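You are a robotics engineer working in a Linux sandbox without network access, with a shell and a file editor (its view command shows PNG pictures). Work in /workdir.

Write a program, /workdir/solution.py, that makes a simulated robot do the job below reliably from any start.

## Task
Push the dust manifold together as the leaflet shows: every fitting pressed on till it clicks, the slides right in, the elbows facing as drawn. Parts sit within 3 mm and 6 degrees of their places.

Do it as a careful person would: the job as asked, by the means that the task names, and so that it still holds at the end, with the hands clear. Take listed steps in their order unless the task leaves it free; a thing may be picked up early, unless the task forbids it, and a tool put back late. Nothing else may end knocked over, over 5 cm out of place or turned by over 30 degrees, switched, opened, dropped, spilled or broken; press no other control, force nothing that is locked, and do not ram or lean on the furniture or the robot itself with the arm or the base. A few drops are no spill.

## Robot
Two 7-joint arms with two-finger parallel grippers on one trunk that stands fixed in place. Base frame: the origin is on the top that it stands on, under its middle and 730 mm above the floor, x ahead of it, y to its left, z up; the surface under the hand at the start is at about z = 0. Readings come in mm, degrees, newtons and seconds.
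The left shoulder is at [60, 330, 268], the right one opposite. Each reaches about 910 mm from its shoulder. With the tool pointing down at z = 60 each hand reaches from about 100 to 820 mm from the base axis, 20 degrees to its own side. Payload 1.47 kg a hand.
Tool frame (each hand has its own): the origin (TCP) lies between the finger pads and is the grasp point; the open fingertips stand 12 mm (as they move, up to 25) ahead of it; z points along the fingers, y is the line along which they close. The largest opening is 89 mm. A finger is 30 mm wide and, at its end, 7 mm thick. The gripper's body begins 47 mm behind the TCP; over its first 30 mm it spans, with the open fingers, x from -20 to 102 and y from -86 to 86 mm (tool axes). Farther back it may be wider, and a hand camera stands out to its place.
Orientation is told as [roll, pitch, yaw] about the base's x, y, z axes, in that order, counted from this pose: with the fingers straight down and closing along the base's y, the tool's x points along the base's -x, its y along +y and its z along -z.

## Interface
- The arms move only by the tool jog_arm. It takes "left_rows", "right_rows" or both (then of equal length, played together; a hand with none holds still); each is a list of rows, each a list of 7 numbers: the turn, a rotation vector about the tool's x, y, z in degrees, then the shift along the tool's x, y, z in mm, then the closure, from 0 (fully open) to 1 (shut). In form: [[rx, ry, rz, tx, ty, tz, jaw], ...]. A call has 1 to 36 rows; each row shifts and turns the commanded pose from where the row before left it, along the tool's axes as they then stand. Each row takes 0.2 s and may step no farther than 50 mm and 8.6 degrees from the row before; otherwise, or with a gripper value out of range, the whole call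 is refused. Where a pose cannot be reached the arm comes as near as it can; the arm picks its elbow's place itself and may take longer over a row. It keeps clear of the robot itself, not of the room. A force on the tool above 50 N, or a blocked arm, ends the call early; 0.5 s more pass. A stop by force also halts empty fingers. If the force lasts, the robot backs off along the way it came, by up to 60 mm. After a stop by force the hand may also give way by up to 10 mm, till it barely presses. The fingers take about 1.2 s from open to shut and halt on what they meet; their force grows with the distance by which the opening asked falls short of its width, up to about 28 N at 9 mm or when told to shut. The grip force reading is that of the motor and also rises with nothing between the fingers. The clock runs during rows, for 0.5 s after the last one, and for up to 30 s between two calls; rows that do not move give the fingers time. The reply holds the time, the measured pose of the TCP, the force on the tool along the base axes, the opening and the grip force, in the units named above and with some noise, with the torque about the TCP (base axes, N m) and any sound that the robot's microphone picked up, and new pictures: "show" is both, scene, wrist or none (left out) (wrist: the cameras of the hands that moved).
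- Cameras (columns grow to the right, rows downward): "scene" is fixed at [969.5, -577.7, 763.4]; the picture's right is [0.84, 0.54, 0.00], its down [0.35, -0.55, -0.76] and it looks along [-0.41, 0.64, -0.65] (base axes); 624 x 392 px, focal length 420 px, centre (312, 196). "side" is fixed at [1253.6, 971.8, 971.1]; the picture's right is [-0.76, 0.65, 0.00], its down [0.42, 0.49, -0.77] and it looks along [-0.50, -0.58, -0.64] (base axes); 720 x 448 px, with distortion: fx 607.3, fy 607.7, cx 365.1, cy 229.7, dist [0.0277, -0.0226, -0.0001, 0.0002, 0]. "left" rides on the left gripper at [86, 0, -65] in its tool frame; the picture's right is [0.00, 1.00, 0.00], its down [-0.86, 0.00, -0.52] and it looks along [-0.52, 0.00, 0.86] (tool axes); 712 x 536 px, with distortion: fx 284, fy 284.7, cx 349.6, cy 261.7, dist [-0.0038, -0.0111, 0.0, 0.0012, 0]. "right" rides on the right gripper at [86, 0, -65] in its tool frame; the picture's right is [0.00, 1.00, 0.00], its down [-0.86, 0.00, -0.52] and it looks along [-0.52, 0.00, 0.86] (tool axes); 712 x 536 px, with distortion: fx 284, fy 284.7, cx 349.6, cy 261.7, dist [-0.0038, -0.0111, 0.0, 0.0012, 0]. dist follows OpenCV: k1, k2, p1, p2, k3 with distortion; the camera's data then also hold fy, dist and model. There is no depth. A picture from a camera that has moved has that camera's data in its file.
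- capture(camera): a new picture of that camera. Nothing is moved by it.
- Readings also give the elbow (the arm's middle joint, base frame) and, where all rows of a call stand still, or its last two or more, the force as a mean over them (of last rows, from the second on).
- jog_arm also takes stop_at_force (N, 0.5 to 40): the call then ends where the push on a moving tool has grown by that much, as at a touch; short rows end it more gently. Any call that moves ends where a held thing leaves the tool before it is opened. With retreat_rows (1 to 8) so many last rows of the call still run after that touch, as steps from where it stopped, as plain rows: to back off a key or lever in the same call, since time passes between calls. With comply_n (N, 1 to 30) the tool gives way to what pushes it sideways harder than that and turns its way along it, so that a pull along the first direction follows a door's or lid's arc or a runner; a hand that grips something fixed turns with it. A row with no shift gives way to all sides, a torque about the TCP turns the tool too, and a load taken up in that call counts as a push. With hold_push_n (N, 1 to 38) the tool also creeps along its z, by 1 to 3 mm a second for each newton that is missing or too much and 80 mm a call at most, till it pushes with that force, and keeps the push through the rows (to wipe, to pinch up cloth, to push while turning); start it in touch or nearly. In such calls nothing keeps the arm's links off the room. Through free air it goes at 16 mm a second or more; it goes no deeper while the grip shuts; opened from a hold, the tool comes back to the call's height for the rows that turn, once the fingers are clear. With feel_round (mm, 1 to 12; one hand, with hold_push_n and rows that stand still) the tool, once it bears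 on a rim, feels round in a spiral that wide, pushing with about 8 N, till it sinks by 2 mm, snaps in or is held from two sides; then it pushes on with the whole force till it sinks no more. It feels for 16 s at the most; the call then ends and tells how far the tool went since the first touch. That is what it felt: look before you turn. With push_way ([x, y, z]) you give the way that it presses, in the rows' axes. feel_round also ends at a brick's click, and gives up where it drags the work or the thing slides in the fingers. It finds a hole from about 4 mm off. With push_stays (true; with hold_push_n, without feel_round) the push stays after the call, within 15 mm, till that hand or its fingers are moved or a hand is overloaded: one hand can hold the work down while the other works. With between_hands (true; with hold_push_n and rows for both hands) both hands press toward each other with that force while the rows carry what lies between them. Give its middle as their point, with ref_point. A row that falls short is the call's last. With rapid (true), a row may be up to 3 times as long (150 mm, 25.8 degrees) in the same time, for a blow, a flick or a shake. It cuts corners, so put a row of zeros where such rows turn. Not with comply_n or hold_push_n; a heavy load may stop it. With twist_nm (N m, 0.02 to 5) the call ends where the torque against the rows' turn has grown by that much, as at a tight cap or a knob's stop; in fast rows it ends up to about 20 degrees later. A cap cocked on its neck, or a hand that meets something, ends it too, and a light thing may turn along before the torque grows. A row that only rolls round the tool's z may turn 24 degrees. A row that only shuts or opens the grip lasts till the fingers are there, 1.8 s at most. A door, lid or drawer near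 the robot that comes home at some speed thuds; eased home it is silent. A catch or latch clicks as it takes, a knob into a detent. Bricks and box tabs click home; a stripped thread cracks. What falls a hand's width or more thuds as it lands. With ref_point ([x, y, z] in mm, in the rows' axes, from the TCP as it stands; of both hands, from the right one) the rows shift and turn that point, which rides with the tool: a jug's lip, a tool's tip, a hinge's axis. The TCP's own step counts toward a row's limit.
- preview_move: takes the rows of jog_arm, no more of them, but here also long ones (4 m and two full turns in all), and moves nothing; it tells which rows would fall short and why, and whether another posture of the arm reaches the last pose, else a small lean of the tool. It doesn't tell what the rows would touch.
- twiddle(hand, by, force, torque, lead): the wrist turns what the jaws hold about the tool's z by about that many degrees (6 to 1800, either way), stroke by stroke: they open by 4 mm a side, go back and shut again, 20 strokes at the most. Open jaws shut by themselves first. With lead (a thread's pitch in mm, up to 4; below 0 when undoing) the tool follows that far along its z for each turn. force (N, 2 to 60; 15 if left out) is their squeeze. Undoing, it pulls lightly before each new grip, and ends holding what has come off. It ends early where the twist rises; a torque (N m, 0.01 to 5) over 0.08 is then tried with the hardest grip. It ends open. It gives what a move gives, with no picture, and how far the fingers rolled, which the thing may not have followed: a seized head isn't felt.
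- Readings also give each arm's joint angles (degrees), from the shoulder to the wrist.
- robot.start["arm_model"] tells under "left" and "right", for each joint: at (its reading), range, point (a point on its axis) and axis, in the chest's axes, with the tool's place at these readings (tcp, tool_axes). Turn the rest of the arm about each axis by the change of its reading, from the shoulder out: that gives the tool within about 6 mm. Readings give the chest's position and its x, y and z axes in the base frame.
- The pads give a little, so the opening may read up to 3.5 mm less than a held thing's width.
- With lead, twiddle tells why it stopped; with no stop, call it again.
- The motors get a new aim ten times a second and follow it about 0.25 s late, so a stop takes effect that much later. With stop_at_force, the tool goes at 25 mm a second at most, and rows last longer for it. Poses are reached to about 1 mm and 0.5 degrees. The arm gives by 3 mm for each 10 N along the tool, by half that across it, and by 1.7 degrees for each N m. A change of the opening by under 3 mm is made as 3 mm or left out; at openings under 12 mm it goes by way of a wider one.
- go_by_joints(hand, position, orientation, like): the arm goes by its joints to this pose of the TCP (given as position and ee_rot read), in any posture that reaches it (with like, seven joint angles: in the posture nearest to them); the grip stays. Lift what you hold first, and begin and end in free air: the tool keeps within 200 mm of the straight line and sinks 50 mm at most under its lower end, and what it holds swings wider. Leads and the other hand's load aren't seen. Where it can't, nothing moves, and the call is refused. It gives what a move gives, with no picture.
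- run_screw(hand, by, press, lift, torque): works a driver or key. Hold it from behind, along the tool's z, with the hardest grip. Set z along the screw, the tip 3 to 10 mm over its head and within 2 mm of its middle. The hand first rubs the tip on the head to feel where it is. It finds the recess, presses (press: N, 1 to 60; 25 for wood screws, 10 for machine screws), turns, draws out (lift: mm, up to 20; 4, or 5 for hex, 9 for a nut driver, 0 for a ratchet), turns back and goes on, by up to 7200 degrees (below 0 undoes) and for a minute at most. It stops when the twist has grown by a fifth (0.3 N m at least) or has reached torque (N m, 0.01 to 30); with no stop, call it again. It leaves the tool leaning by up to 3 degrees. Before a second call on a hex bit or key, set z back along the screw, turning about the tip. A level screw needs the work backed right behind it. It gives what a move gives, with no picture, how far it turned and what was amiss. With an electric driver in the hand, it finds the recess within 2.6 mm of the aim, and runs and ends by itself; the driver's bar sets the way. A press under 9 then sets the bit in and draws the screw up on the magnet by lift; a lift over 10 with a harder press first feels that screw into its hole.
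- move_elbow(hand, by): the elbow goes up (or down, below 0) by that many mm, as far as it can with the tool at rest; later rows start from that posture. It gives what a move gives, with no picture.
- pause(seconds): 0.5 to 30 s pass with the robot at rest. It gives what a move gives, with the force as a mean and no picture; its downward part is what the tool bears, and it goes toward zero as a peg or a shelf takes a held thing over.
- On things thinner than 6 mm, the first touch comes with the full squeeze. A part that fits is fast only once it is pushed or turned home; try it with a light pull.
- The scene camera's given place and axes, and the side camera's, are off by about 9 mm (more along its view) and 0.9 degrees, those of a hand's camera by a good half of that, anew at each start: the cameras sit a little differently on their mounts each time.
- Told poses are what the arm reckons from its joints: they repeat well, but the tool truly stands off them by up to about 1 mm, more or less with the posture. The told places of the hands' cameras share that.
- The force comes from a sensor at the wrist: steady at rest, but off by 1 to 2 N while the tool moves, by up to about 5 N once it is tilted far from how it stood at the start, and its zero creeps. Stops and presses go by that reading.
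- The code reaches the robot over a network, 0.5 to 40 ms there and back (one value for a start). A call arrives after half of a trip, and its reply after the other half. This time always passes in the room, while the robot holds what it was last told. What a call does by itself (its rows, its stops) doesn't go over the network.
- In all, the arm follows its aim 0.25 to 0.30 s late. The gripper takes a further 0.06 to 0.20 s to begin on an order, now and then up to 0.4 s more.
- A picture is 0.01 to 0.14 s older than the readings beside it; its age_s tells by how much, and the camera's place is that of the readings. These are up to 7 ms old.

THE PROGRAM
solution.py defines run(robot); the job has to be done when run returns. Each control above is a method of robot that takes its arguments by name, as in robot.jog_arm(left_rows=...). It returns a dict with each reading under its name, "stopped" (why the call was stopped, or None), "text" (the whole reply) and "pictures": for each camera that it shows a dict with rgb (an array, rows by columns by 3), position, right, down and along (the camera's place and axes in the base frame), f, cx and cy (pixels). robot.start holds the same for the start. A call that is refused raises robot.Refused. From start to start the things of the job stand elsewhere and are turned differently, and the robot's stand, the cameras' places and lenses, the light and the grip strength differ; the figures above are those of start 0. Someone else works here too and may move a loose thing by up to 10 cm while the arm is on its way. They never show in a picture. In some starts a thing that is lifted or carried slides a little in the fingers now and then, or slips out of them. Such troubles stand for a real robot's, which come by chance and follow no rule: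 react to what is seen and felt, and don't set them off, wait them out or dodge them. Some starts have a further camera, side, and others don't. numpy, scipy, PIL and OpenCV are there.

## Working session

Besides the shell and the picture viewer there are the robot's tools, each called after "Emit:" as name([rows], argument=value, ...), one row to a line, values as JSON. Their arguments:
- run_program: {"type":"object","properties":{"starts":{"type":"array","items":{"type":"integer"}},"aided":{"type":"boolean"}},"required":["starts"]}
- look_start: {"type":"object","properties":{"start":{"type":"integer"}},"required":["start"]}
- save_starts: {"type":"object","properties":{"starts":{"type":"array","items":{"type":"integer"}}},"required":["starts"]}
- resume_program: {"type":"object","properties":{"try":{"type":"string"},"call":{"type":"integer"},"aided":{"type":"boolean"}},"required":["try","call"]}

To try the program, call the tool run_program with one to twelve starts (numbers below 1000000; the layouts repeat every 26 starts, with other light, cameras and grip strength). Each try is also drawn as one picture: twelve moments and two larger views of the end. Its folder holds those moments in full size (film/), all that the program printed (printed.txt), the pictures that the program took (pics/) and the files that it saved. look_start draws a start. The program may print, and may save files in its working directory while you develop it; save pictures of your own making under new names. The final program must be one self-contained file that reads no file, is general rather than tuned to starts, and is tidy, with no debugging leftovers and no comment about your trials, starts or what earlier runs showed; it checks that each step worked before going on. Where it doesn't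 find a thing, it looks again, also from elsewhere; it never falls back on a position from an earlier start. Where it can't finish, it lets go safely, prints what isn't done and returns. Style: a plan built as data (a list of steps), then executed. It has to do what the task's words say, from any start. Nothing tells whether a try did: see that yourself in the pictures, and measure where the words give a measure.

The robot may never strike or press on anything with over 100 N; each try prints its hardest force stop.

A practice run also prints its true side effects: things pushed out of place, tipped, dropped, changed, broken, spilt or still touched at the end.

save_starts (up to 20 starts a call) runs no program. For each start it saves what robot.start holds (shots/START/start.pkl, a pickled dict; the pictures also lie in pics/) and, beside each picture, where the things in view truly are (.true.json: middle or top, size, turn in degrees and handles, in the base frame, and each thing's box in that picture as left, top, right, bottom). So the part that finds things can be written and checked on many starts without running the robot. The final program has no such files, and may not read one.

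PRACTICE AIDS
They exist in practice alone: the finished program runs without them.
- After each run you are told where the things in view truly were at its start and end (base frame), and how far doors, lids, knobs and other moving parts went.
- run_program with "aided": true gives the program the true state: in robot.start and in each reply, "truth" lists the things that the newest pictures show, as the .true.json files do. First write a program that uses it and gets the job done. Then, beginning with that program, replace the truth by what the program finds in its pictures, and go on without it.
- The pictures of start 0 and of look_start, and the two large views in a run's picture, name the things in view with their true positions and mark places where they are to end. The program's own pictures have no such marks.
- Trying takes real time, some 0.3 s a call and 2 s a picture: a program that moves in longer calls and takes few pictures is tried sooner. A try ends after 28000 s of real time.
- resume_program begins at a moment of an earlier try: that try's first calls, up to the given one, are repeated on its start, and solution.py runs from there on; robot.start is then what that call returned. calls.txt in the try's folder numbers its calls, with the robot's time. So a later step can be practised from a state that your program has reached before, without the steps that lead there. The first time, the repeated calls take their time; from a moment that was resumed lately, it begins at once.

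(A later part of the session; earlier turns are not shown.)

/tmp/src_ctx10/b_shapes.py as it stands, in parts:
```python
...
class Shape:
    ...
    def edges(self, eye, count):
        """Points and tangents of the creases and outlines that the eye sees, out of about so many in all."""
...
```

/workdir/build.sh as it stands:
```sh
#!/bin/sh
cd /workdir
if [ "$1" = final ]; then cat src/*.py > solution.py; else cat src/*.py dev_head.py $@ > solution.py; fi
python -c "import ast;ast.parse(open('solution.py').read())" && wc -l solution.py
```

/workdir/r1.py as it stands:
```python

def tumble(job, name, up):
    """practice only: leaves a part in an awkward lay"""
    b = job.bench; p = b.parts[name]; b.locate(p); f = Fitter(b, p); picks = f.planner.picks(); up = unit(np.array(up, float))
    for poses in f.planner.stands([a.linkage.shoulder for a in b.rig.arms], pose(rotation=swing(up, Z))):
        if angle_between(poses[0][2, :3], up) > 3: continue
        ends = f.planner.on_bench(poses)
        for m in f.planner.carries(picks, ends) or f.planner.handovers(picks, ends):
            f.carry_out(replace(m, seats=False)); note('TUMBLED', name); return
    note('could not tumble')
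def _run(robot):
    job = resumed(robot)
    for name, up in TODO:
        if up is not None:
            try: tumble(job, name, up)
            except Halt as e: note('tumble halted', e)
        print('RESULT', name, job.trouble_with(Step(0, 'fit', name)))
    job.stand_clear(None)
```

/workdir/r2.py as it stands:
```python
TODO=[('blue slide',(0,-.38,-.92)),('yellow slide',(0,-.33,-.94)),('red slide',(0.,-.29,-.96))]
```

```bash
cd /workdir && ./build.sh
```

```text
2577 solution.py
```

Emit:
run_program(starts=[169,170,171,172], aided=true)

```text
start 169: the program ran to its end; ended at 1337 s after 923 calls; force stops 0; side effects: none; picture: runs/036_start169/film.png
truly, at the start (base frame, mm): dust manifold chamber middle [548.0, 292.0, 39.0], turned 22.0 degrees; red gate slide middle [610.0, 74.0, 20.0], turned -157.0 degrees; yellow gate slide middle [711.0, -122.0, 19.0], turned 153.0 degrees; blue gate slide middle [648.0, -21.0, 20.0], turned -151.0 degrees; red blast gate middle [619.0, -124.0, 31.0], turned 17.0 degrees; large riser pipe middle [599.0, 724.0, 26.0], turned 155.0 degrees; large pipe elbow middle [526.0, 524.0, 29.0], turned 46.0 degrees; yellow blast gate middle [518.0, 3.0, 31.0], turned 138.0 degrees; medium riser pipe middle [670.0, 576.0, 27.0], turned -140.0 degrees; medium pipe elbow middle [599.0, 570.0, 26.0], turned 127.0 degrees; blue blast gate middle [541.0, 88.0, 31.0], turned 1.0 degrees; small riser pipe middle [464.0, 721.0, 19.0], turned 178.0 degrees; small pipe elbow middle [664.0, 698.0, 23.0], turned -74.0 degrees; green blanking cap middle [400.0, 77.0, 19.0], turned -4.0 degrees; vacuum hose adaptor middle [409.0, -53.0, 32.0], turned 177.0 degrees; blast gate board middle [550.0, -25.0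, 5.0], turned 90.0 degrees
truly, at the end (base frame, mm): dust manifold chamber middle [548.0, 292.0, 39.0], turned 22.0 degrees; red gate slide middle [475.0, 204.0, 93.0], turned 21.0 degrees; yellow gate slide middle [573.0, 243.0, 93.0], turned 22.0 degrees; blue gate slide middle [666.0, 279.0, 93.0], turned 21.0 degrees; red blast gate middle [471.0, 216.0, 85.0], turned 22.0 degrees; large riser pipe middle [471.0, 216.0, 134.0], turned -98.0 degrees; large pipe elbow middle [465.0, 214.0, 195.0], turned 22.0 degrees; yellow blast gate middle [568.0, 255.0, 85.0], turned 22.0 degrees; medium riser pipe middle [568.0, 255.0, 127.0], turned -69.0 degrees; medium pipe elbow middle [570.0, 250.0, 176.0], turned 22.0 degrees; blue blast gate middle [661.0, 292.0, 85.0], turned 22.0 degrees; small riser pipe middle [661.0, 292.0, 119.0], turned -96.0 degrees; small pipe elbow middle [667.0, 294.0, 157.0], turned 22.0 degrees; green blanking cap middle [482.0, 322.0, 73.0], turned 37.0 degrees; vacuum hose adaptor middle [584.0, 362.0, 97.0], turned -166.0 degrees

start 170: the program ran to its end; ended at 1395 s after 935 calls; force stops 0; side effects: none; picture: runs/036_start170/film.png
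truly, at the start (base frame, mm): dust manifold chamber middle [410.0, -20.0, 39.0], turned 90.0 degrees; red gate slide middle [592.0, -208.0, 20.0], turned 58.0 degrees; yellow gate slide middle [553.0, -406.0, 20.0], turned -105.0 degrees; blue gate slide middle [531.0, -319.0, 20.0], turned -89.0 degrees; red blast gate middle [458.0, -328.0, 31.0], turned 91.0 degrees; large riser pipe middle [557.0, 317.0, 30.0], turned 87.0 degrees; large pipe elbow middle [399.0, 286.0, 29.0], turned -110.0 degrees; yellow blast gate middle [369.0, -215.0, 31.0], turned 90.0 degrees; medium riser pipe middle [339.0, 274.0, 27.0], turned 73.0 degrees; medium pipe elbow middle [460.0, 150.0, 18.0], turned -94.0 degrees; blue blast gate middle [448.0, -482.0, 26.0], turned 37.0 degrees; small riser pipe middle [456.0, 423.0, 20.0], turned 41.0 degrees; small pipe elbow middle [558.0, 380.0, 23.0], turned 45.0 degrees; green blanking cap middle [310.0, -287.0, 19.0], turned -102.0 degrees; vacuum hose adaptor middle [303.0, -355.0, 27.0], turned 118.0 degrees; pipe fitting board middle [456.0, 290.0, 11.0], turned 86.0 degrees
truly, at the end (base frame, mm): dust manifold chamber middle [410.0, -20.0, 39.0], turned 90.0 degrees; red gate slide middle [465.0, -120.0, 93.0], turned 90.0 degrees; yellow gate slide middle [465.0, -16.0, 93.0], turned 89.0 degrees; blue gate slide middle [466.0, 85.0, 93.0], turned 90.0 degrees; red blast gate middle [451.0, -120.0, 85.0], turned 90.0 degrees; large riser pipe middle [451.0, -120.0, 134.0], turned -105.0 degrees; large pipe elbow middle [451.0, -126.0, 195.0], turned 90.0 degrees; yellow blast gate middle [452.0, -15.0, 85.0], turned 90.0 degrees; medium riser pipe middle [452.0, -15.0, 127.0], turned -153.0 degrees; medium pipe elbow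 middle [460.0, 150.0, 18.0], turned -94.0 degrees; blue blast gate middle [452.0, 85.0, 85.0], turned 90.0 degrees; small riser pipe middle [452.0, 85.0, 119.0], turned 89.0 degrees; small pipe elbow middle [452.0, 90.0, 157.0], turned 90.0 degrees; green blanking cap middle [357.0, -70.0, 73.0], turned -6.0 degrees; vacuum hose adaptor middle [358.0, 40.0, 96.0], turned 52.0 degrees

start 171: the program ran to its end; ended at 1616 s after 1075 calls; force stops 0; side effects: none; picture: runs/036_start171/film.png
truly, at the start (base frame, mm): dust manifold chamber middle [460.0, 130.0, 39.0], turned 90.0 degrees; red gate slide middle [619.0, -84.0, 20.0], turned 114.0 degrees; yellow gate slide middle [673.0, -271.0, 17.0], turned -82.0 degrees; blue gate slide middle [575.0, -165.0, 20.0], turned 8.0 degrees; red blast gate middle [477.0, -152.0, 31.0], turned 91.0 degrees; large riser pipe middle [623.0, 454.0, 31.0], turned 125.0 degrees; large pipe elbow middle [458.0, 500.0, 29.0], turned 88.0 degrees; yellow blast gate middle [498.0, -77.0, 31.0], turned 90.0 degrees; medium riser pipe middle [361.0, 347.0, 26.0], turned 171.0 degrees; medium pipe elbow middle [505.0, 349.0, 26.0], turned -73.0 degrees; blue blast gate middle [439.0, -338.0, 21.0], turned -171.0 degrees; small riser pipe middle [470.0, 312.0, 19.0], turned -156.0 degrees; small pipe elbow middle [575.0, 559.0, 23.0], turned 27.0 degrees; green blanking cap middle [398.0, -101.0, 19.0], turned 90.0 degrees; vacuum hose adaptor middle [368.0, -172.0, 31.0], turned 131.0 degrees; manifold leaflet middle [218.0, 97.0, 133.0], turned 89.0 degrees
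truly, at the end (base frame, mm): dust manifold chamber middle [460.0, 130.0, 39.0], turned 90.0 degrees; red gate slide middle [515.0, 30.0, 93.0], turned 91.0 degrees; yellow gate slide middle [515.0, 135.0, 93.0], turned 90.0 degrees; blue gate slide middle [516.0, 235.0, 93.0], turned 90.0 degrees; red blast gate middle [502.0, 30.0, 85.0], turned 90.0 degrees; large riser pipe middle [502.0, 30.0, 134.0], turned -118.0 degrees; large pipe elbow middle [502.0, 24.0, 195.0], turned 90.0 degrees; yellow blast gate middle [502.0, 135.0, 85.0], turned 90.0 degrees; medium riser pipe middle [502.0, 135.0, 127.0], turned -31.0 degrees; medium pipe elbow middle [508.0, 135.0, 176.0], turned 90.0 degrees; blue blast gate middle [502.0, 235.0, 85.0], turned 91.0 degrees; small riser pipe middle [502.0, 235.0, 119.0], turned -47.0 degrees; small pipe elbow middle [502.0, 241.0, 157.0], turned 89.0 degrees; green blanking cap middle [408.0, 80.0, 73.0], turned -172.0 degrees; vacuum hose adaptor middle [408.0, 190.0, 96.0], turned 75.0 degrees; blast gate board middle [502.0, -162.0, 5.0], turned 90.0 degrees

start 172: the program ran to its end; ended at 1503 s after 1036 calls; force stops 0; side effects: none; picture: runs/036_start172/film.png
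truly, at the start (base frame, mm): dust manifold chamber middle [507.0, 94.0, 39.0], turned -3.0 degrees; red gate slide middle [620.0, -93.0, 20.0], turned 62.0 degrees; yellow gate slide middle [606.0, -266.0, 20.0], turned 122.0 degrees; blue gate slide middle [567.0, -186.0, 20.0], turned -46.0 degrees; red blast gate middle [333.0, -305.0, 27.0], turned -1.0 degrees; large riser pipe middle [670.0, 407.0, 27.0], turned -104.0 degrees; large pipe elbow middle [492.0, 439.0, 29.0], turned 53.0 degrees; yellow blast gate middle [479.0, -77.0, 31.0], turned -71.0 degrees; medium riser pipe middle [442.0, 354.0, 27.0], turned -81.0 degrees; medium pipe elbow middle [546.0, 414.0, 37.0], turned 92.0 degrees; blue blast gate middle [431.0, -357.0, 21.0], turned 2.0 degrees; small riser pipe middle [663.0, 292.0, 15.0], turned -15.0 degrees; small pipe elbow middle [619.0, 501.0, 23.0], turned -131.0 degrees; green blanking cap middle [341.0, -155.0, 19.0], turned -170.0 degrees; vacuum hose adaptor middle [429.0, -219.0, 31.0], turned -123.0 degrees; manifold leaflet middle [215.0, 130.0, 133.0], turned 90.0 degrees
truly, at the end (base frame, mm): dust manifold chamber middle [560.0, 145.0, 39.0], turned -2.0 degrees; red gate slide middle [458.0, 95.0, 93.0], turned -2.0 degrees; yellow gate slide middle [563.0, 90.0, 93.0], turned -3.0 degrees; blue gate slide middle [662.0, 85.0, 93.0], turned -2.0 degrees; red blast gate middle [458.0, 108.0, 85.0], turned -2.0 degrees; large riser pipe middle [458.0, 108.0, 134.0], turned -105.0 degrees; large pipe elbow middle [452.0, 108.0, 195.0], turned -2.0 degrees; yellow blast gate middle [563.0, 103.0, 85.0], turned -3.0 degrees; medium riser pipe middle [563.0, 103.0, 127.0], turned -103.0 degrees; medium pipe elbow middle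 [563.0, 97.0, 176.0], turned -2.0 degrees; blue blast gate middle [663.0, 99.0, 85.0], turned -3.0 degrees; small riser pipe middle [663.0, 99.0, 119.0], turned -72.0 degrees; small pipe elbow middle [669.0, 99.0, 157.0], turned 0.0 degrees; green blanking cap middle [512.0, 200.0, 73.0], turned -168.0 degrees; vacuum hose adaptor middle [621.0, 195.0, 97.0], turned -129.0 degrees
```

```bash
cd /workdir && ./ov.sh 036 900; grep -c REFUSED runs/036*/log.txt; grep -n "< manifold_in" runs/036_start172/log.txt | awk '{print}' | grep -E "\[ *-?[0-9]{2}\." | cut -c1-150
```

```text
== 036_start169
  523 yellow slide | 7.5 REST r14/27 r14/30 ; 3.7 l14/15 l14/15 ; 587 HALT pick_up the yellow slide could not be gripped ; 3.0 l14/0 l14/0
  796 small riser | 3.6 l25/8 l25/75 ; press_home
  1040 small elbow | 7.0 l44/48 l44/60
  1115 medium elbow | 4.7 l39/6 l39/36 r35/73 r35/33 ; press_home
  1322 The manifold is complete. | 
  1323 real 1512 cpu 190 calls 923 pics 154 | 
== 036_start170
  64 adaptor | 3.6 l52/20 l52/46 r36/37 r36/15
  1018 small elbow | 3.7 l32/1 l32/36 r28/71 r28/0 ; press_home
  1149 medium elbow | NONE ; make_room ; 1161 HALT fit the hands find no way to take the medium elbow to its seat
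  1162 large elbow | 4.0 r47/2 r47/71 l43/64 l43/0 ; press_home
  1308 medium elbow | NONE ; make_room ; 1322 HALT fit the hands find no way to take the medium elbow to its seat
  1328 Not done: fit medium elbow: the hands find no way to take the medium elbow to its seat | 
  1329 real 1552 cpu 184 calls 934 pics 162 | 
== 036_start171
  211 blue gate | 4.7 l41/13 l41/55 r41/79 r41/15
  315 yellow gate | 0.5 r48/1 r48/0 ; 335 HALT sighting the yellow gate is not where it was ; 0.6 l48/1 l48/0
  579 yellow slide | 3.8 r14/11 r14/0 ; 607 HALT seat the right arm has no posture for its goal ; 2.3 l14/1 l14/0 ; press_home
  834 small riser | NONE ; make_room ; 5.2 l25/7 l25/75 ; press_home
  1157 small elbow | 3.9 l32/2 l32/65 r28/30 r28/21 ; press_home
  1303 medium elbow | 6.8 l39/25 l39/22 r35/73 r35/15 ; press_home
  1527 The manifold is complete. | 
  1528 real 1765 cpu 243 calls 1072 pics 180 | 
== 036_start172
  61 adaptor | 5.2 l36/10 l36/90 ; 109 HALT press_on the adaptor or its seat has moved ; 5.2 l36/43 l36/60 ; 206 insp 2.1/0.9
  282 blue gate | 5.3 l41/28 l41/64 r41/75 r41/30
  813 small riser | 6.6 l25/25 l25/75 ; press_home
  1064 small elbow | 4.8 l32/15 l32/65 r28/48 r28/21 ; 1179 insp 1.5/3.0 ; press_home ; 1208 insp 0.9/3.0
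  1210 medium elbow | 2.2 l35/1 l35/0 ; 1283 insp 1.8/4.3 ; press_home ; 1313 insp 1.9/1.7 ; press_home
  1341 large elbow | 3.7 l47/2 l47/69 r43/69 r43/0 ; 1449 insp 2.4/0.4 ; press_home
  1484 The manifold is complete. | 
  1485 real 1667 cpu 204 calls 1034 pics 173 | 
runs/036_start169/log.txt:0
runs/036_start170/log.txt:1
runs/036_start171/log.txt:3
runs/036_start172/log.txt:2
```

```bash
cd /workdir && wc -l src/*.py && cat build.sh && cat ov.sh && ls runs 2>/dev/null | tail; ls | head -100
```

```text
   109 src/a_geometry.py
   196 src/b_shapes.py
   184 src/c_things.py
   195 src/d_body.py
   361 src/e_arm.py
   240 src/f_vision.py
   130 src/g_find.py
   321 src/h_bench.py
   303 src/i_plan.py
   444 src/j_job.py
  2483 total
#!/bin/sh
cd /workdir
if [ "$1" = final ]; then cat src/*.py > solution.py; else cat src/*.py dev_head.py $@ > solution.py; fi
python -c "import ast;ast.parse(open('solution.py').read())" && wc -l solution.py
#!/bin/sh
# overview of a run: only what went amiss
for d in /workdir/runs/$1*; do echo "== $(basename $d)"; python - "$d" <<'P'
import sys,re
cur=None; out=[]
for i,l in enumerate(open(sys.argv[1]+'/log.txt'),1):
    s=l.strip()
    if s.startswith('> fit '): cur=s[6:]; out.append([i,cur,[]]); continue
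    if not out:
        if 'MISSING' in s or 'HALT' in s: print('  survey:',s[:90])
        m=re.match(r'(\w+ ?\w*) err \[(.*?)\]',s)
        if m and max(abs(float(x)) for x in m.group(2).split())>4: print('  survey:',s[:70])
        continue
    e=out[-1][2]
    if 'HALT' in s: e.append('%d HALT %s'%(i,re.sub(r' -?\d\.\d\d| nan','',s[8:])[:75]))
    elif s.startswith('< next_move'):
        t=re.sub(r' ?cpu.*','',s[12:].strip()); e.append(t)
    elif s.startswith(('> press_home','> push_on','> make_room','> tour')): e.append(s[2:])
    elif re.search(r' dq ([4-9]\d|1\d\d)',s) and 'STOP' not in s: e.append('%d DQ'%i)
    elif 'leant on' in s: e.append('%d LEAN'%i)
    elif 'feel=' in s: e.append('feel')
    elif s.startswith('< confirm') and 'False' in s: e.append('%d unconfirmed'%i)
    elif s.startswith('< inspect'):
        m=re.search(r'([\d.]+|inf) mm ([\d.]+|inf) deg',s)
        if float(m.group(1))>1.8 or float(m.group(2))>2.5: e.append('%d insp %s/%s'%(i,*m.groups()))
    elif re.search('STOP.*(50 N|above|blocked|exceed)',s): e.append('%d BIGFORCE'%i)
    elif s.startswith(('Not done','real','Traceback','The mani')): out.append([i,s[:110],['']])
for i,c,e in out:
    if len(e)>1 or (e and (e[0]=='' or not re.match(r'[0-6]\.\d [lr]\S+ [lr]\S+$',e[0]))): print(' ',i,c,'|',' ; '.join(e)[:int(sys.argv[2]) if len(sys.argv)>2 else 420])
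P
done
032_start166
032_start167
032_start168
033_start166
034_start167
035_start167
036_start169
036_start170
036_start171
036_start172
Ml.pkl
Mr.pkl
all.txt
base.py
build.sh
dev.py
dev_head.py
devfit.py
e1.py
e2.py
e3.py
e4.py
e5.py
e6.py
e7.py
ed.py
h1.py
h2.py
h3.py
h4.py
jump.py
lg.py
m1.py
m1.txt
m2.py
m2.txt
m3.py
m4.py
m5.py
mkres.py
mock.py
o0
o0.pkl
o1
o1.pkl
only0.py
only2.py
ov.sh
p1.py
pics
r0.py
r1.py
r2.py
runs
shots
show.py
solution.py
src
start0
t1.py
t10.py
t11.py
t12.py
t13.py
t14.py
t15.py
t16.py
t17.py
t18.py
t19.py
t2.py
t20.py
t21.py
t22.py
t23.py
t24.py
t25.py
t26.py
t27.py
t28.py
t29.py
t3.py
t30.py
t31.py
t32.py
t33.py
t34.py
t35.py
t36.py
t37.py
t38.py
t39.py
t4.py
t40.py
t41.py
t42.py
t43.py
t44.py
t45.py
t46.py
t47.py
t48.py
t49.py
t5.py
t50.py
t51.py
t52.py
t53.py
t54.py
```

```bash
cd /workdir && cat src/j_job.py
```

```text
# ---------------------------------------------------------------- handling a part

def difference(part, a, b):
    """By how many mm and degrees two poses of a part differ."""
    change = inverse(a) @ b
    angle = angle_between(change[:3, 2], Z) if part.is_round else np.linalg.norm(rotvec_of(change[:3, :3]))
    return np.linalg.norm(carry(change, part.shape.middle) - part.shape.middle), angle


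def spun_like(part, seat):
    """The seat, which for a round part is turned about its axis as the part is."""
    return pose(seat[:3, 3], swing(part.pose[:3, 2], seat[:3, 2]) @ part.pose[:3, :3]) if part.is_round else seat


class Fitter:
    """Takes one part to its seat. While a hand holds it, its grasp is its pose in that tool's frame."""

    def __init__(self, bench, part):
        self.bench, self.rig, self.part = bench, bench.rig, part
        self.planner = Planner(bench, part)
        self.grips, self.holder, self.grasp, self.width, self.lay = self.planner.grips, None, None, None, None
        self.trouble = f"the {part.name} does not get to its seat"

    @property
    def held(self):
        tool = self.holder.tool
        return replace(self.part, pose=tool @ self.grasp, stiffness=PINCHED, axes=tool[:3, :3], in_shadow=True)

    def pictures(self, *arms):
        return self.bench.balanced([arm.look() for arm in arms])

    def refit(self, part, views, others, margin=.08):
        """A fit that keeps near the part's pose, unless one farther off is better borne out by a margin."""
        near = best_fits(part, [part.pose], views, others, CLOSING_IN)[0]
        far = near if near[0] > .55 else fit_near(part, views, others)
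        sureness, fit = far if far[0] > max(near[0], SURE) + margin else near
        return sureness, replace(fit, pose=spun_like(part, fit.pose))

    def sighting(self, arm, expected):
        """The part's pose as the hand that is about to take it sees it."""
        views, others = self.pictures(arm), self.bench.things(but=self.part)
        if views[0].sees(carry(expected, self.part.shape.hull), others).mean() < .35:
            return expected
        sureness, fit = self.refit(replace(self.part, pose=expected, stiffness=KNOWN, in_shadow=True), views, others)
        shift, angle = difference(self.part, expected, fit.pose)
        if sureness < DOUBTFUL or shift > 10 or angle > 8:
            raise Halt(f"the {self.part.name} is not where it was")
        return fit.pose

    def take(self, hold):
        """Closes a hand on the part, coming up to it gently; gives the force that the free hand read."""
        arm, width = hold.arm, self.grips.widths[hold.grip]
        arm.open_to(width + PLAY)
        arm.go(backed(hold.tool, STAND_OFF), hold.empty_posture)
        seen, zero = self.sighting(arm, hold.at), arm.force
        tool = seen @ self.grips.tools[hold.grip]
        arm.follow([backed(tool, back) for back in (45, 25, 10, 0)], 6)
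        if np.linalg.norm(arm.tool[:3, 3] - tool[:3, 3]) < 3.5:
            arm.open_to(0)
        if not max(width - 6, 1) < arm.opening < width + 4:
            self.withdraw(arm, width)
            raise Halt(f"the {self.part.name} could not be gripped")
        self.holder, self.grasp, self.width = arm, inverse(arm.tool) @ seen, width
        return zero

    def withdraw(self, arm, width, tool=None):
        """Opens a hand and backs it off, from where it is or from a pose close by."""
        arm.load = NO_BALLS
        arm.open_to(width + PLAY)
        if tool is not None:
            arm.retreat(tool)
        arm.retreat(backed(arm.aim, STAND_OFF))

    def release(self, tool=None):
        arm, self.part.pose, self.holder = self.holder, self.held.pose, None
        self.withdraw(arm, self.width, tool)

    def notice_loss(self):
        """Where the fingers have shut on nothing, the part is looked for under them from now on."""
        if self.holder and self.holder.opening < np.clip(self.width - 8, 1, 10):
            under = self.held.middle * (X + Y)
            self.part.pose = resting(self.part.shape, self.held.pose[None, :3, :3], (under + self.bench.floor_at(under) * Z)[None])[0]
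            self.holder.load, self.holder = NO_BALLS, None
            return True
        return False

    def check_grasp(self, *helpers):
        """Sees how the part sits in the fingers now, and with a helper's camera also where its seat is; gives the seat."""
        if self.notice_loss():
            raise Halt(f"the {self.part.name} slipped out of the fingers")
        arm, views, others = self.holder, self.pictures(self.holder, *filter(None, helpers)), self.bench.things(but=self.part)
        manifold = self.bench.manifold_in(views, self.held) if helpers else self.bench.chamber
        fit = self.refit(self.held, views[:1], others)[1]
        for view in views[1:]:
            sureness, seen = fit_in(view, fit, [manifold])
            if sureness > FAIRLY_SURE and np.linalg.norm(miss := fit.middle - seen.middle) > 2:
                manifold.pose, view.told = shifted(manifold.pose, miss), shifted(view.told, miss)
            fit = self.refit(fit, views, [manifold, self.bench.leaflet], .04)[1]
            refine([manifold, fit], views, (2, 1.4, 1, .7, .5), [manifold, fit, self.bench.leaflet], also=[view])
        self.grasp = inverse(arm.tool) @ fit.pose
        arm.load = balls_at(14 * np.unique(np.round(carry(self.grasp, self.part.shape.cloud) / 14), axis=0), 11)
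        return spun_like(fit, self.bench.seat_of(self.part, manifold))

    def pick_up(self, hold):
        """Takes the part and lifts it, after a light pull has shown that it is free."""
        arm, self.rig.obstacles = hold.arm, self.bench.obstacles()
        hold.make_way()
        zero = self.take(hold)
        start, self.lay = arm.aim, self.held.pose
        arm.move(shifted(start, 4 * Z), step=2)
        self.part.held_fast = (zero - arm.force)[2] > 4.5
        if self.part.held_fast:
            arm.move(start)
            self.release()
            raise Halt(f"the {self.part.name} does not come free")
        self.part.pose, self.rig.obstacles = None, self.bench.obstacles(but=self.part)
        arm.move(shifted(start, LIFT * Z), step=7)
        self.check_grasp()

    def carry_to(self, at, near):
        """Takes the part through free air to a pose, with the arm near a given posture."""
        arm, tool = self.holder, at @ inverse(self.grasp)
        (posture,), (reached,) = arm.linkage.solve(tool[None], near[None])
        arm.go(tool, posture if reached else None)

    def hand_over(self, given, taken):
        self.carry_to(given.at, given.full_posture)
        self.check_grasp()
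        giver, width = self.holder, self.width
        shift, angle = difference(self.part, self.grasp, inverse(self.grips.tools[given.grip]))
        if shift > 8 or angle > 15:
            raise Halt(f"the {self.part.name} has slid in the fingers")
        self.take(replace(taken, at=self.held.pose @ inverse(given.at) @ taken.at))
        self.withdraw(giver, width)
        self.check_grasp()
        giver.park()

    def as_held(self, find_holds):
        """The best hold of the arm that has the part, with the grip as it truly is; None if there is none."""
        holds = find_holds([self.grips.add(inverse(self.grasp), self.width)])
        return next((hold for hold in holds if hold.arm is self.holder), None)

    def set_down(self, hold):
        hold.make_way()
        self.carry_to(shifted(hold.at, LIFT * Z), hold.full_posture)
        self.check_grasp()
        self.holder.move(shifted(hold.at, 8 * Z) @ inverse(self.grasp), step=3, stop_at_force=5)
        self.holder.feel_along(-26 * Z, 3, step=1)
        self.release()

    def call_helper(self, seat):
        """Brings the other hand to where its camera sees the held part from another side; None if it gets nowhere."""
        arm, part, tool = self.holder, self.held, seat @ inverse(self.grasp)
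        arm.claim = np.vstack([carry_balls(backed(tool, back), rough_gripper_balls(self.width + PLAY)) for back in (0, STAND_OFF)])
        rays = Shape.SIGHTS[abs(Shape.SIGHTS[:, 2] + .5) < .35]
        points, body = carry(part.pose, evenly(part.shape.creases, 40)), arm.outline()
        merits = np.sin(np.radians(angle_between(rays, part.middle - carry(arm.tool, HAND_CAMERA[:3, 3]))))
        merits *= 1.5 + rays[:, :2] @ unit((part.middle - arm.other.linkage.shoulder)[:2]) / 2
        for i, eye in enumerate(part.middle - 210 * rays):
            hidden = cut_by_balls(points, eye, body)
            for thing in (self.bench.chamber, self.bench.leaflet):
                hidden |= thing.shape.hides(carry(inverse(thing.pose), points), carry(inverse(thing.pose), eye))
            merits[i] *= 1 - hidden.mean()
        rays = rays[np.argsort(-merits)]
        there = arm.other.aim_at(part.middle, rays[:12], 210) or arm.other.aim_at(part.middle, rays[:24], 300)
        arm.claim = NO_BALLS
        return arm.other if there else None

    def line_up(self, helper, offset):
        """Brings the part close to its seat shifted by an offset in the chamber's axes; gives the seat."""
        for _ in range(3):
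            seat = self.check_grasp(helper)
            goal = shifted(seat, self.bench.chamber.pose[:3, :3] @ offset)
            shift, angle = difference(self.part, self.held.pose, goal)
            if np.linalg.norm((goal - self.held.pose)[:2, 3]) > 20 or angle > 15:
                raise Halt(f"the {self.part.name} or its seat has moved")
            self.holder.follow([goal @ inverse(self.grasp)], 5)
            if shift < 3.5 and angle < 3:
                break
        return seat

    def press_on(self, helper):
        """Sets the held part on its stub and pushes it down until it clicks or starts to slide in the fingers."""
        arm = self.holder
        for feeling in (0, 0, 3, 5):
            seat = self.line_up(helper, (STUB + 12) * Z)
            start, zero, tool = arm.aim, arm.force, seat @ inverse(self.grasp)
            if not arm.follow([shifted(tool, (STUB + above) * Z) for above in (8, 5, 2.5)], 4, step=1.5):
                arm.feel_along(-(STUB + 1) * Z, 4, step=1)
            arm.ease(-Z, shifted(tool, -2.5 * Z), 5, zero, step=1)
            if feeling and (arm.tool - tool)[2, 3] > STUB - 4:
                arm.press(-Z, 10, feel_round=feeling)
            miss = (arm.tool - tool)[:3, 3]
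            if miss[2] < STUB - 4 and np.linalg.norm(miss[:2]) < 4 + feeling / 2:
                if np.linalg.norm(inverse(self.grasp)[:2, 3]) < self.part.shape.high[1] + 4:
                    arm.ease(-Z, shifted(tool, -2.5 * Z), 30, zero, step=2.5)
                if self.rig.clicks or difference(self.part, self.check_grasp(helper), self.held.pose)[0] < 6:
                    return shifted(arm.aim, max((tool - arm.tool)[2, 3], 0) * Z)
            arm.retreat(shifted(arm.aim, (start - arm.aim)[2, 3] * Z))
        raise Halt(f"the {self.part.name} does not go on to its stub")

    def slide_in(self, helper):
        """Feeds the held slide into its slot and pushes it to its stop, too lightly to move the chamber."""
        arm, travel = self.holder, 2 * self.part.radius + 20
        for error in (0 * Z, 0 * Z, 1.5 * X, -1.5 * X, 1.2 * Z, -1.2 * Z, 3 * X, -3 * X):
            seat = self.line_up(helper, error - travel * Y)
            zero, inward, tool = arm.force, seat[:3, 1], shifted(seat, seat[:3, :3] @ error) @ inverse(self.grasp)
            arm.follow([shifted(tool, (ahead - travel) * inward) for ahead in (2, 4.5)], 3, step=1.2)
            arm.ease(inward, shifted(tool, 1.5 * inward), 4.5, zero, step=1.5)
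            short = (tool - arm.tool)[:3, 3] @ inward
            if short < 7:
                return arm.aim
            arm.retreat(shifted(arm.aim, (short - travel) * inward))
        raise Halt(f"the {self.part.name} does not go into its slot")

    def seat(self, planned):
        """Puts the held part on its seat and lets it go there; gives pictures of how it sits."""
        arm, hold, sliding = self.holder, self.as_held(self.planner.on_seat), self.part.kind == "slide"
        if hold is None and difference(self.part, self.grasp, inverse(self.grips.tools[planned.grip]))[0] > 3:
            raise Halt(f"the {self.part.name} has slid in the fingers")
        hold = hold or planned
        hold.make_way()
        self.carry_to(shifted(hold.at, hold.route[-1]), hold.full_posture)
        start = shifted(hold.at, hold.route[1] if sliding else (STUB + 12) * Z)
        above = arm.aim
        try:
            arm.move(start @ inverse(self.grasp), step=4, stop_at_force=5)
            helper, self.rig.clicks = self.call_helper(hold.at), 0
            slack = self.slide_in(helper) if sliding else self.press_on(helper)
        except Halt:
            arm.retreat(shifted(arm.aim, (above - arm.aim)[2, 3] * Z))
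            raise
        self.release(slack)
        return self.pictures(arm, *filter(None, [helper]))

    def push_on(self):
        """Takes a slide that is part way in its slot by its knob and pushes it on to its stop; tells whether a hand could."""
        picks = self.planner.picks()
        if not picks:
            return False
        arm, self.rig.obstacles = picks[0].arm, self.bench.obstacles()
        picks[0].make_way()
        zero, seat = self.take(picks[0]), self.bench.seat_of(self.part)
        arm.ease(seat[:3, 1], shifted(seat, 2 * seat[:3, 1]) @ inverse(self.grasp), 5, zero, step=1.5)
        self.release()
        return True

    def press_home(self):
        """Bears on the part from above with the fingertips, or squeezes a slide into its gate; tells whether a hand could."""
        self.rig.obstacles = self.bench.obstacles(but=self.part)
        holds = self.planner.presses()
        if not holds:
            return False
        hold, arm, self.rig.obstacles = holds[0], holds[0].arm, self.bench.obstacles()
        hold.make_way()
        arm.open_to(self.part.crown.width)
        arm.go(backed(hold.tool, STAND_OFF), hold.empty_posture)
        tool = shifted(hold.tool, (self.part.pose - hold.at)[:3, 3] * (X + Y) / 2)
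        tool = inverse(self.bench.chamber.pose) @ tool
        tool, start, zero = self.bench.manifold_in(self.pictures(arm), self.part).pose @ tool, arm.aim, arm.force
        arm.follow([backed(shifted(tool, 8 * Z), back) for back in (32, 12, 0)], 5)
        if arm.tool[2, 3] - tool[2, 3] < 10:
            arm.feel_along(-8 * Z, 4, step=1)
            if self.part.kind == "slide":
                arm.open_to(2 * self.part.radius + 32)
                self.part.held_fast = 35 < arm.opening - 2 * self.part.radius < 38.7
                arm.open_to(self.part.crown.width)
            else:
                arm.ease(-Z, shifted(tool, -5 * Z), 38, zero, step=2.5)
        arm.retreat(start)
        return True

    def inspect(self, views):
        """Corrects the pose of the part at its seat; gives its offset in the seat's axes, and by what angle it is off."""
        manifold = self.bench.manifold_in(views, self.part)
        seat = self.bench.seat_of(self.part, manifold)
        starts = [spun_like(self.part, seat), manifold.pose @ inverse(self.bench.chamber.pose) @ self.part.pose]
        fit = best_fits(replace(self.part, stiffness=KNOWN, in_shadow=True), starts, views, [manifold], CLOSING_IN)[0][1]
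        sureness, fit = self.refit(fit, views, [manifold])
        if sureness < DOUBTFUL and not self.rig.clicks:
            raise Halt(f"the {self.part.name} is not seen on its seat")
        self.part.pose = self.bench.chamber.pose @ inverse(manifold.pose) @ (fit.pose if sureness > DOUBTFUL else seat)
        return self.offset()

    def offset(self):
        seat = self.bench.seat_of(self.part)
        return carry(inverse(seat), self.part.middle) - self.part.shape.middle, difference(self.part, seat, self.part.pose)[1]

    def is_started(self, slack=0.0):
        """Whether the part stands on its stub, or has its blade in its slot."""
        (x, y, z), angle = self.offset()
        if self.part.kind == "slide":
            return np.hypot(x, z) < 5 + slack and -2 * self.part.radius - 12 < y < 4 + slack and angle < 10
        return np.hypot(x, y) < 4 + slack and abs(z) < 8 + slack and angle < 7

    def is_askew(self):
        """Whether the part is turned so far on its stub that it had better be set on anew, while tries are left."""
        turned = azimuth_of((inverse(self.bench.seat_of(self.part)) @ self.part.pose)[:3, 0])
        return not self.part.is_round and abs(turned) > min(3 + .7 * len(self.part.failures), 5.5)

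    def finish(self, views):
        """Checks the part on its seat and presses it home where it isn't yet; tells whether it is."""
        sliding = self.part.kind == "slide"
        for pressed in range(4 if sliding else 3):
            if pressed:
                near = not sliding or self.offset()[0][1] > -8
                if not (near and self.press_home() or sliding and self.push_on()):
                    break
                ahead = azimuth_of(self.part.middle - self.bench.nearest_arms(self.part.middle)[0].linkage.shoulder)
                views = self.bench.look_closely(self.part.middle, [ahead - 55, ahead + 55])
            offset, _ = self.inspect(views)
            if self.rig.clicks and not sliding:
                return True
            if not self.is_started():
                break
            if self.part.held_fast and np.linalg.norm(offset) < 3 or sliding and offset[1] > -1.2:
                return True
            if not sliding and self.is_askew():
                break
        return False

    def let_go(self):
        """Puts a part that is still in a hand on a free spot: upright, as it lay or as it hangs; or else on what is under it."""
        if self.notice_loss() or self.holder is None:
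            return
        self.rig.obstacles = self.bench.obstacles(but=self.part)
        stands = list(self.planner.stands([self.holder.linkage.shoulder], self.lay, pose(rotation=TOOL_DOWN) @ self.grasp))
        for drop, poses in product((0, 14), stands):
            hold = self.as_held(lambda grips: self.planner.on_bench(shifted(poses, drop * Z), grips))
            with suppress(Halt):
                if hold:
                    self.set_down(hold)
            if self.notice_loss() or self.holder is None:
                return
        self.holder.follow([shifted(self.holder.tool, -down * Z) for down in np.arange(10, self.held.middle[2], 10)], 4)
        self.release()

    def carry_out(self, move):
        """Makes a move; tells whether the part is home after it. Whatever happens, the hands are empty afterward."""
        try:
            self.pick_up(hold := move.holds[0])
            if len(move.holds) > 2:
                self.hand_over(move.holds[1], hold := move.holds[2])
            hold = move.holds[-1]
            if not move.seats:
                self.set_down(hold)
            elif not self.finish(self.seat(hold)):
                raise Halt(f"the {self.part.name} does not go home")
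            return move.seats
        except SETBACKS as setback:
            self.trouble = str(setback)
            self.part.failures.append(hold)
            self.let_go()
            return False

    def make_room(self):
        """Puts aside a part that keeps the fingers from this one; tells whether there was such a part."""
        for other in self.planner.in_the_way():
            mover = Fitter(self.bench, other)
            self.bench.locate(other)
            if move := mover.planner.aside():
                mover.carry_out(move)
                return True
        return False

    def fit(self):
        self.rig.clicks = 0
        for _ in range(8):
            views = self.bench.locate(self.part)
            if self.is_started(slack=5):
                if self.finish(views):
                    return self.bench.fix(self.part)
                if self.part.kind == "slide" and self.is_started():
                    break
            known = self.part.kind != "gate" or self.bench.find_slot(self.part, views)
            move = known and self.planner.next_move() or self.planner.aside()
            if move is None and not self.make_room():
                raise Halt(f"the hands find no way to take the {self.part.name} to its seat")
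            if move and self.carry_out(move):
                return self.bench.fix(self.part)
        raise Halt(self.trouble)


# ---------------------------------------------------------------- the plan

@dataclass
class Step:
    """What to do, with which part, and in which of the leaflet's pictures."""
    picture: int
    action: str
    part: str = ""


def make_plan():
    colours = "blue", "yellow", "red"
    return [Step(1, "survey"), Step(2, "fit", "adaptor"), Step(2, "fit", "cap"),
            *(Step(3, "fit", f"{colour} gate") for colour in colours),
            *(Step(4, "fit", f"{colour} slide") for colour in colours),
            *(Step(5, "fit", f"{SIZES[colour]} riser") for colour in colours),
            *(Step(6, "fit", f"{SIZES[colour]} elbow") for colour in colours),
            Step(7, "stand_clear")]


class Job:
    def __init__(self, robot):
        self.rig = Rig(robot)
        self.bench, self.surveyed = Bench(self.rig), False

    def survey(self, _):
        self.bench.take_stock(self.bench.first_look() + self.bench.tour())
        self.surveyed = True

    def fit(self, step):
        part = self.bench.parts[step.part]
        if not self.surveyed:
            raise Halt("the bench has not been made out")
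        if part.mate and not self.bench.parts[part.mate].fitted:
            raise Halt(f"the {part.mate} is not on")
        Fitter(self.bench, part).fit()

    def stand_clear(self, _):
        self.rig.obstacles = self.bench.obstacles()
        for arm in self.rig.arms:
            arm.park()

    def trouble_with(self, step):
        try:
            getattr(self, step.action)(step)
        except SETBACKS as setback:
            return str(setback)
        return None


def run(robot):
    job, undone = Job(robot), []
    for _, steps in groupby(make_plan(), lambda step: step.picture):
        put_off = [step for step in steps if job.trouble_with(step)]
        undone += [(step, trouble) for step in put_off if (trouble := job.trouble_with(step))]
    for step, trouble in undone:
        print(f"Not done: {step.action} {step.part}: {trouble}")
    if not undone:
        print("The manifold is complete.")
```

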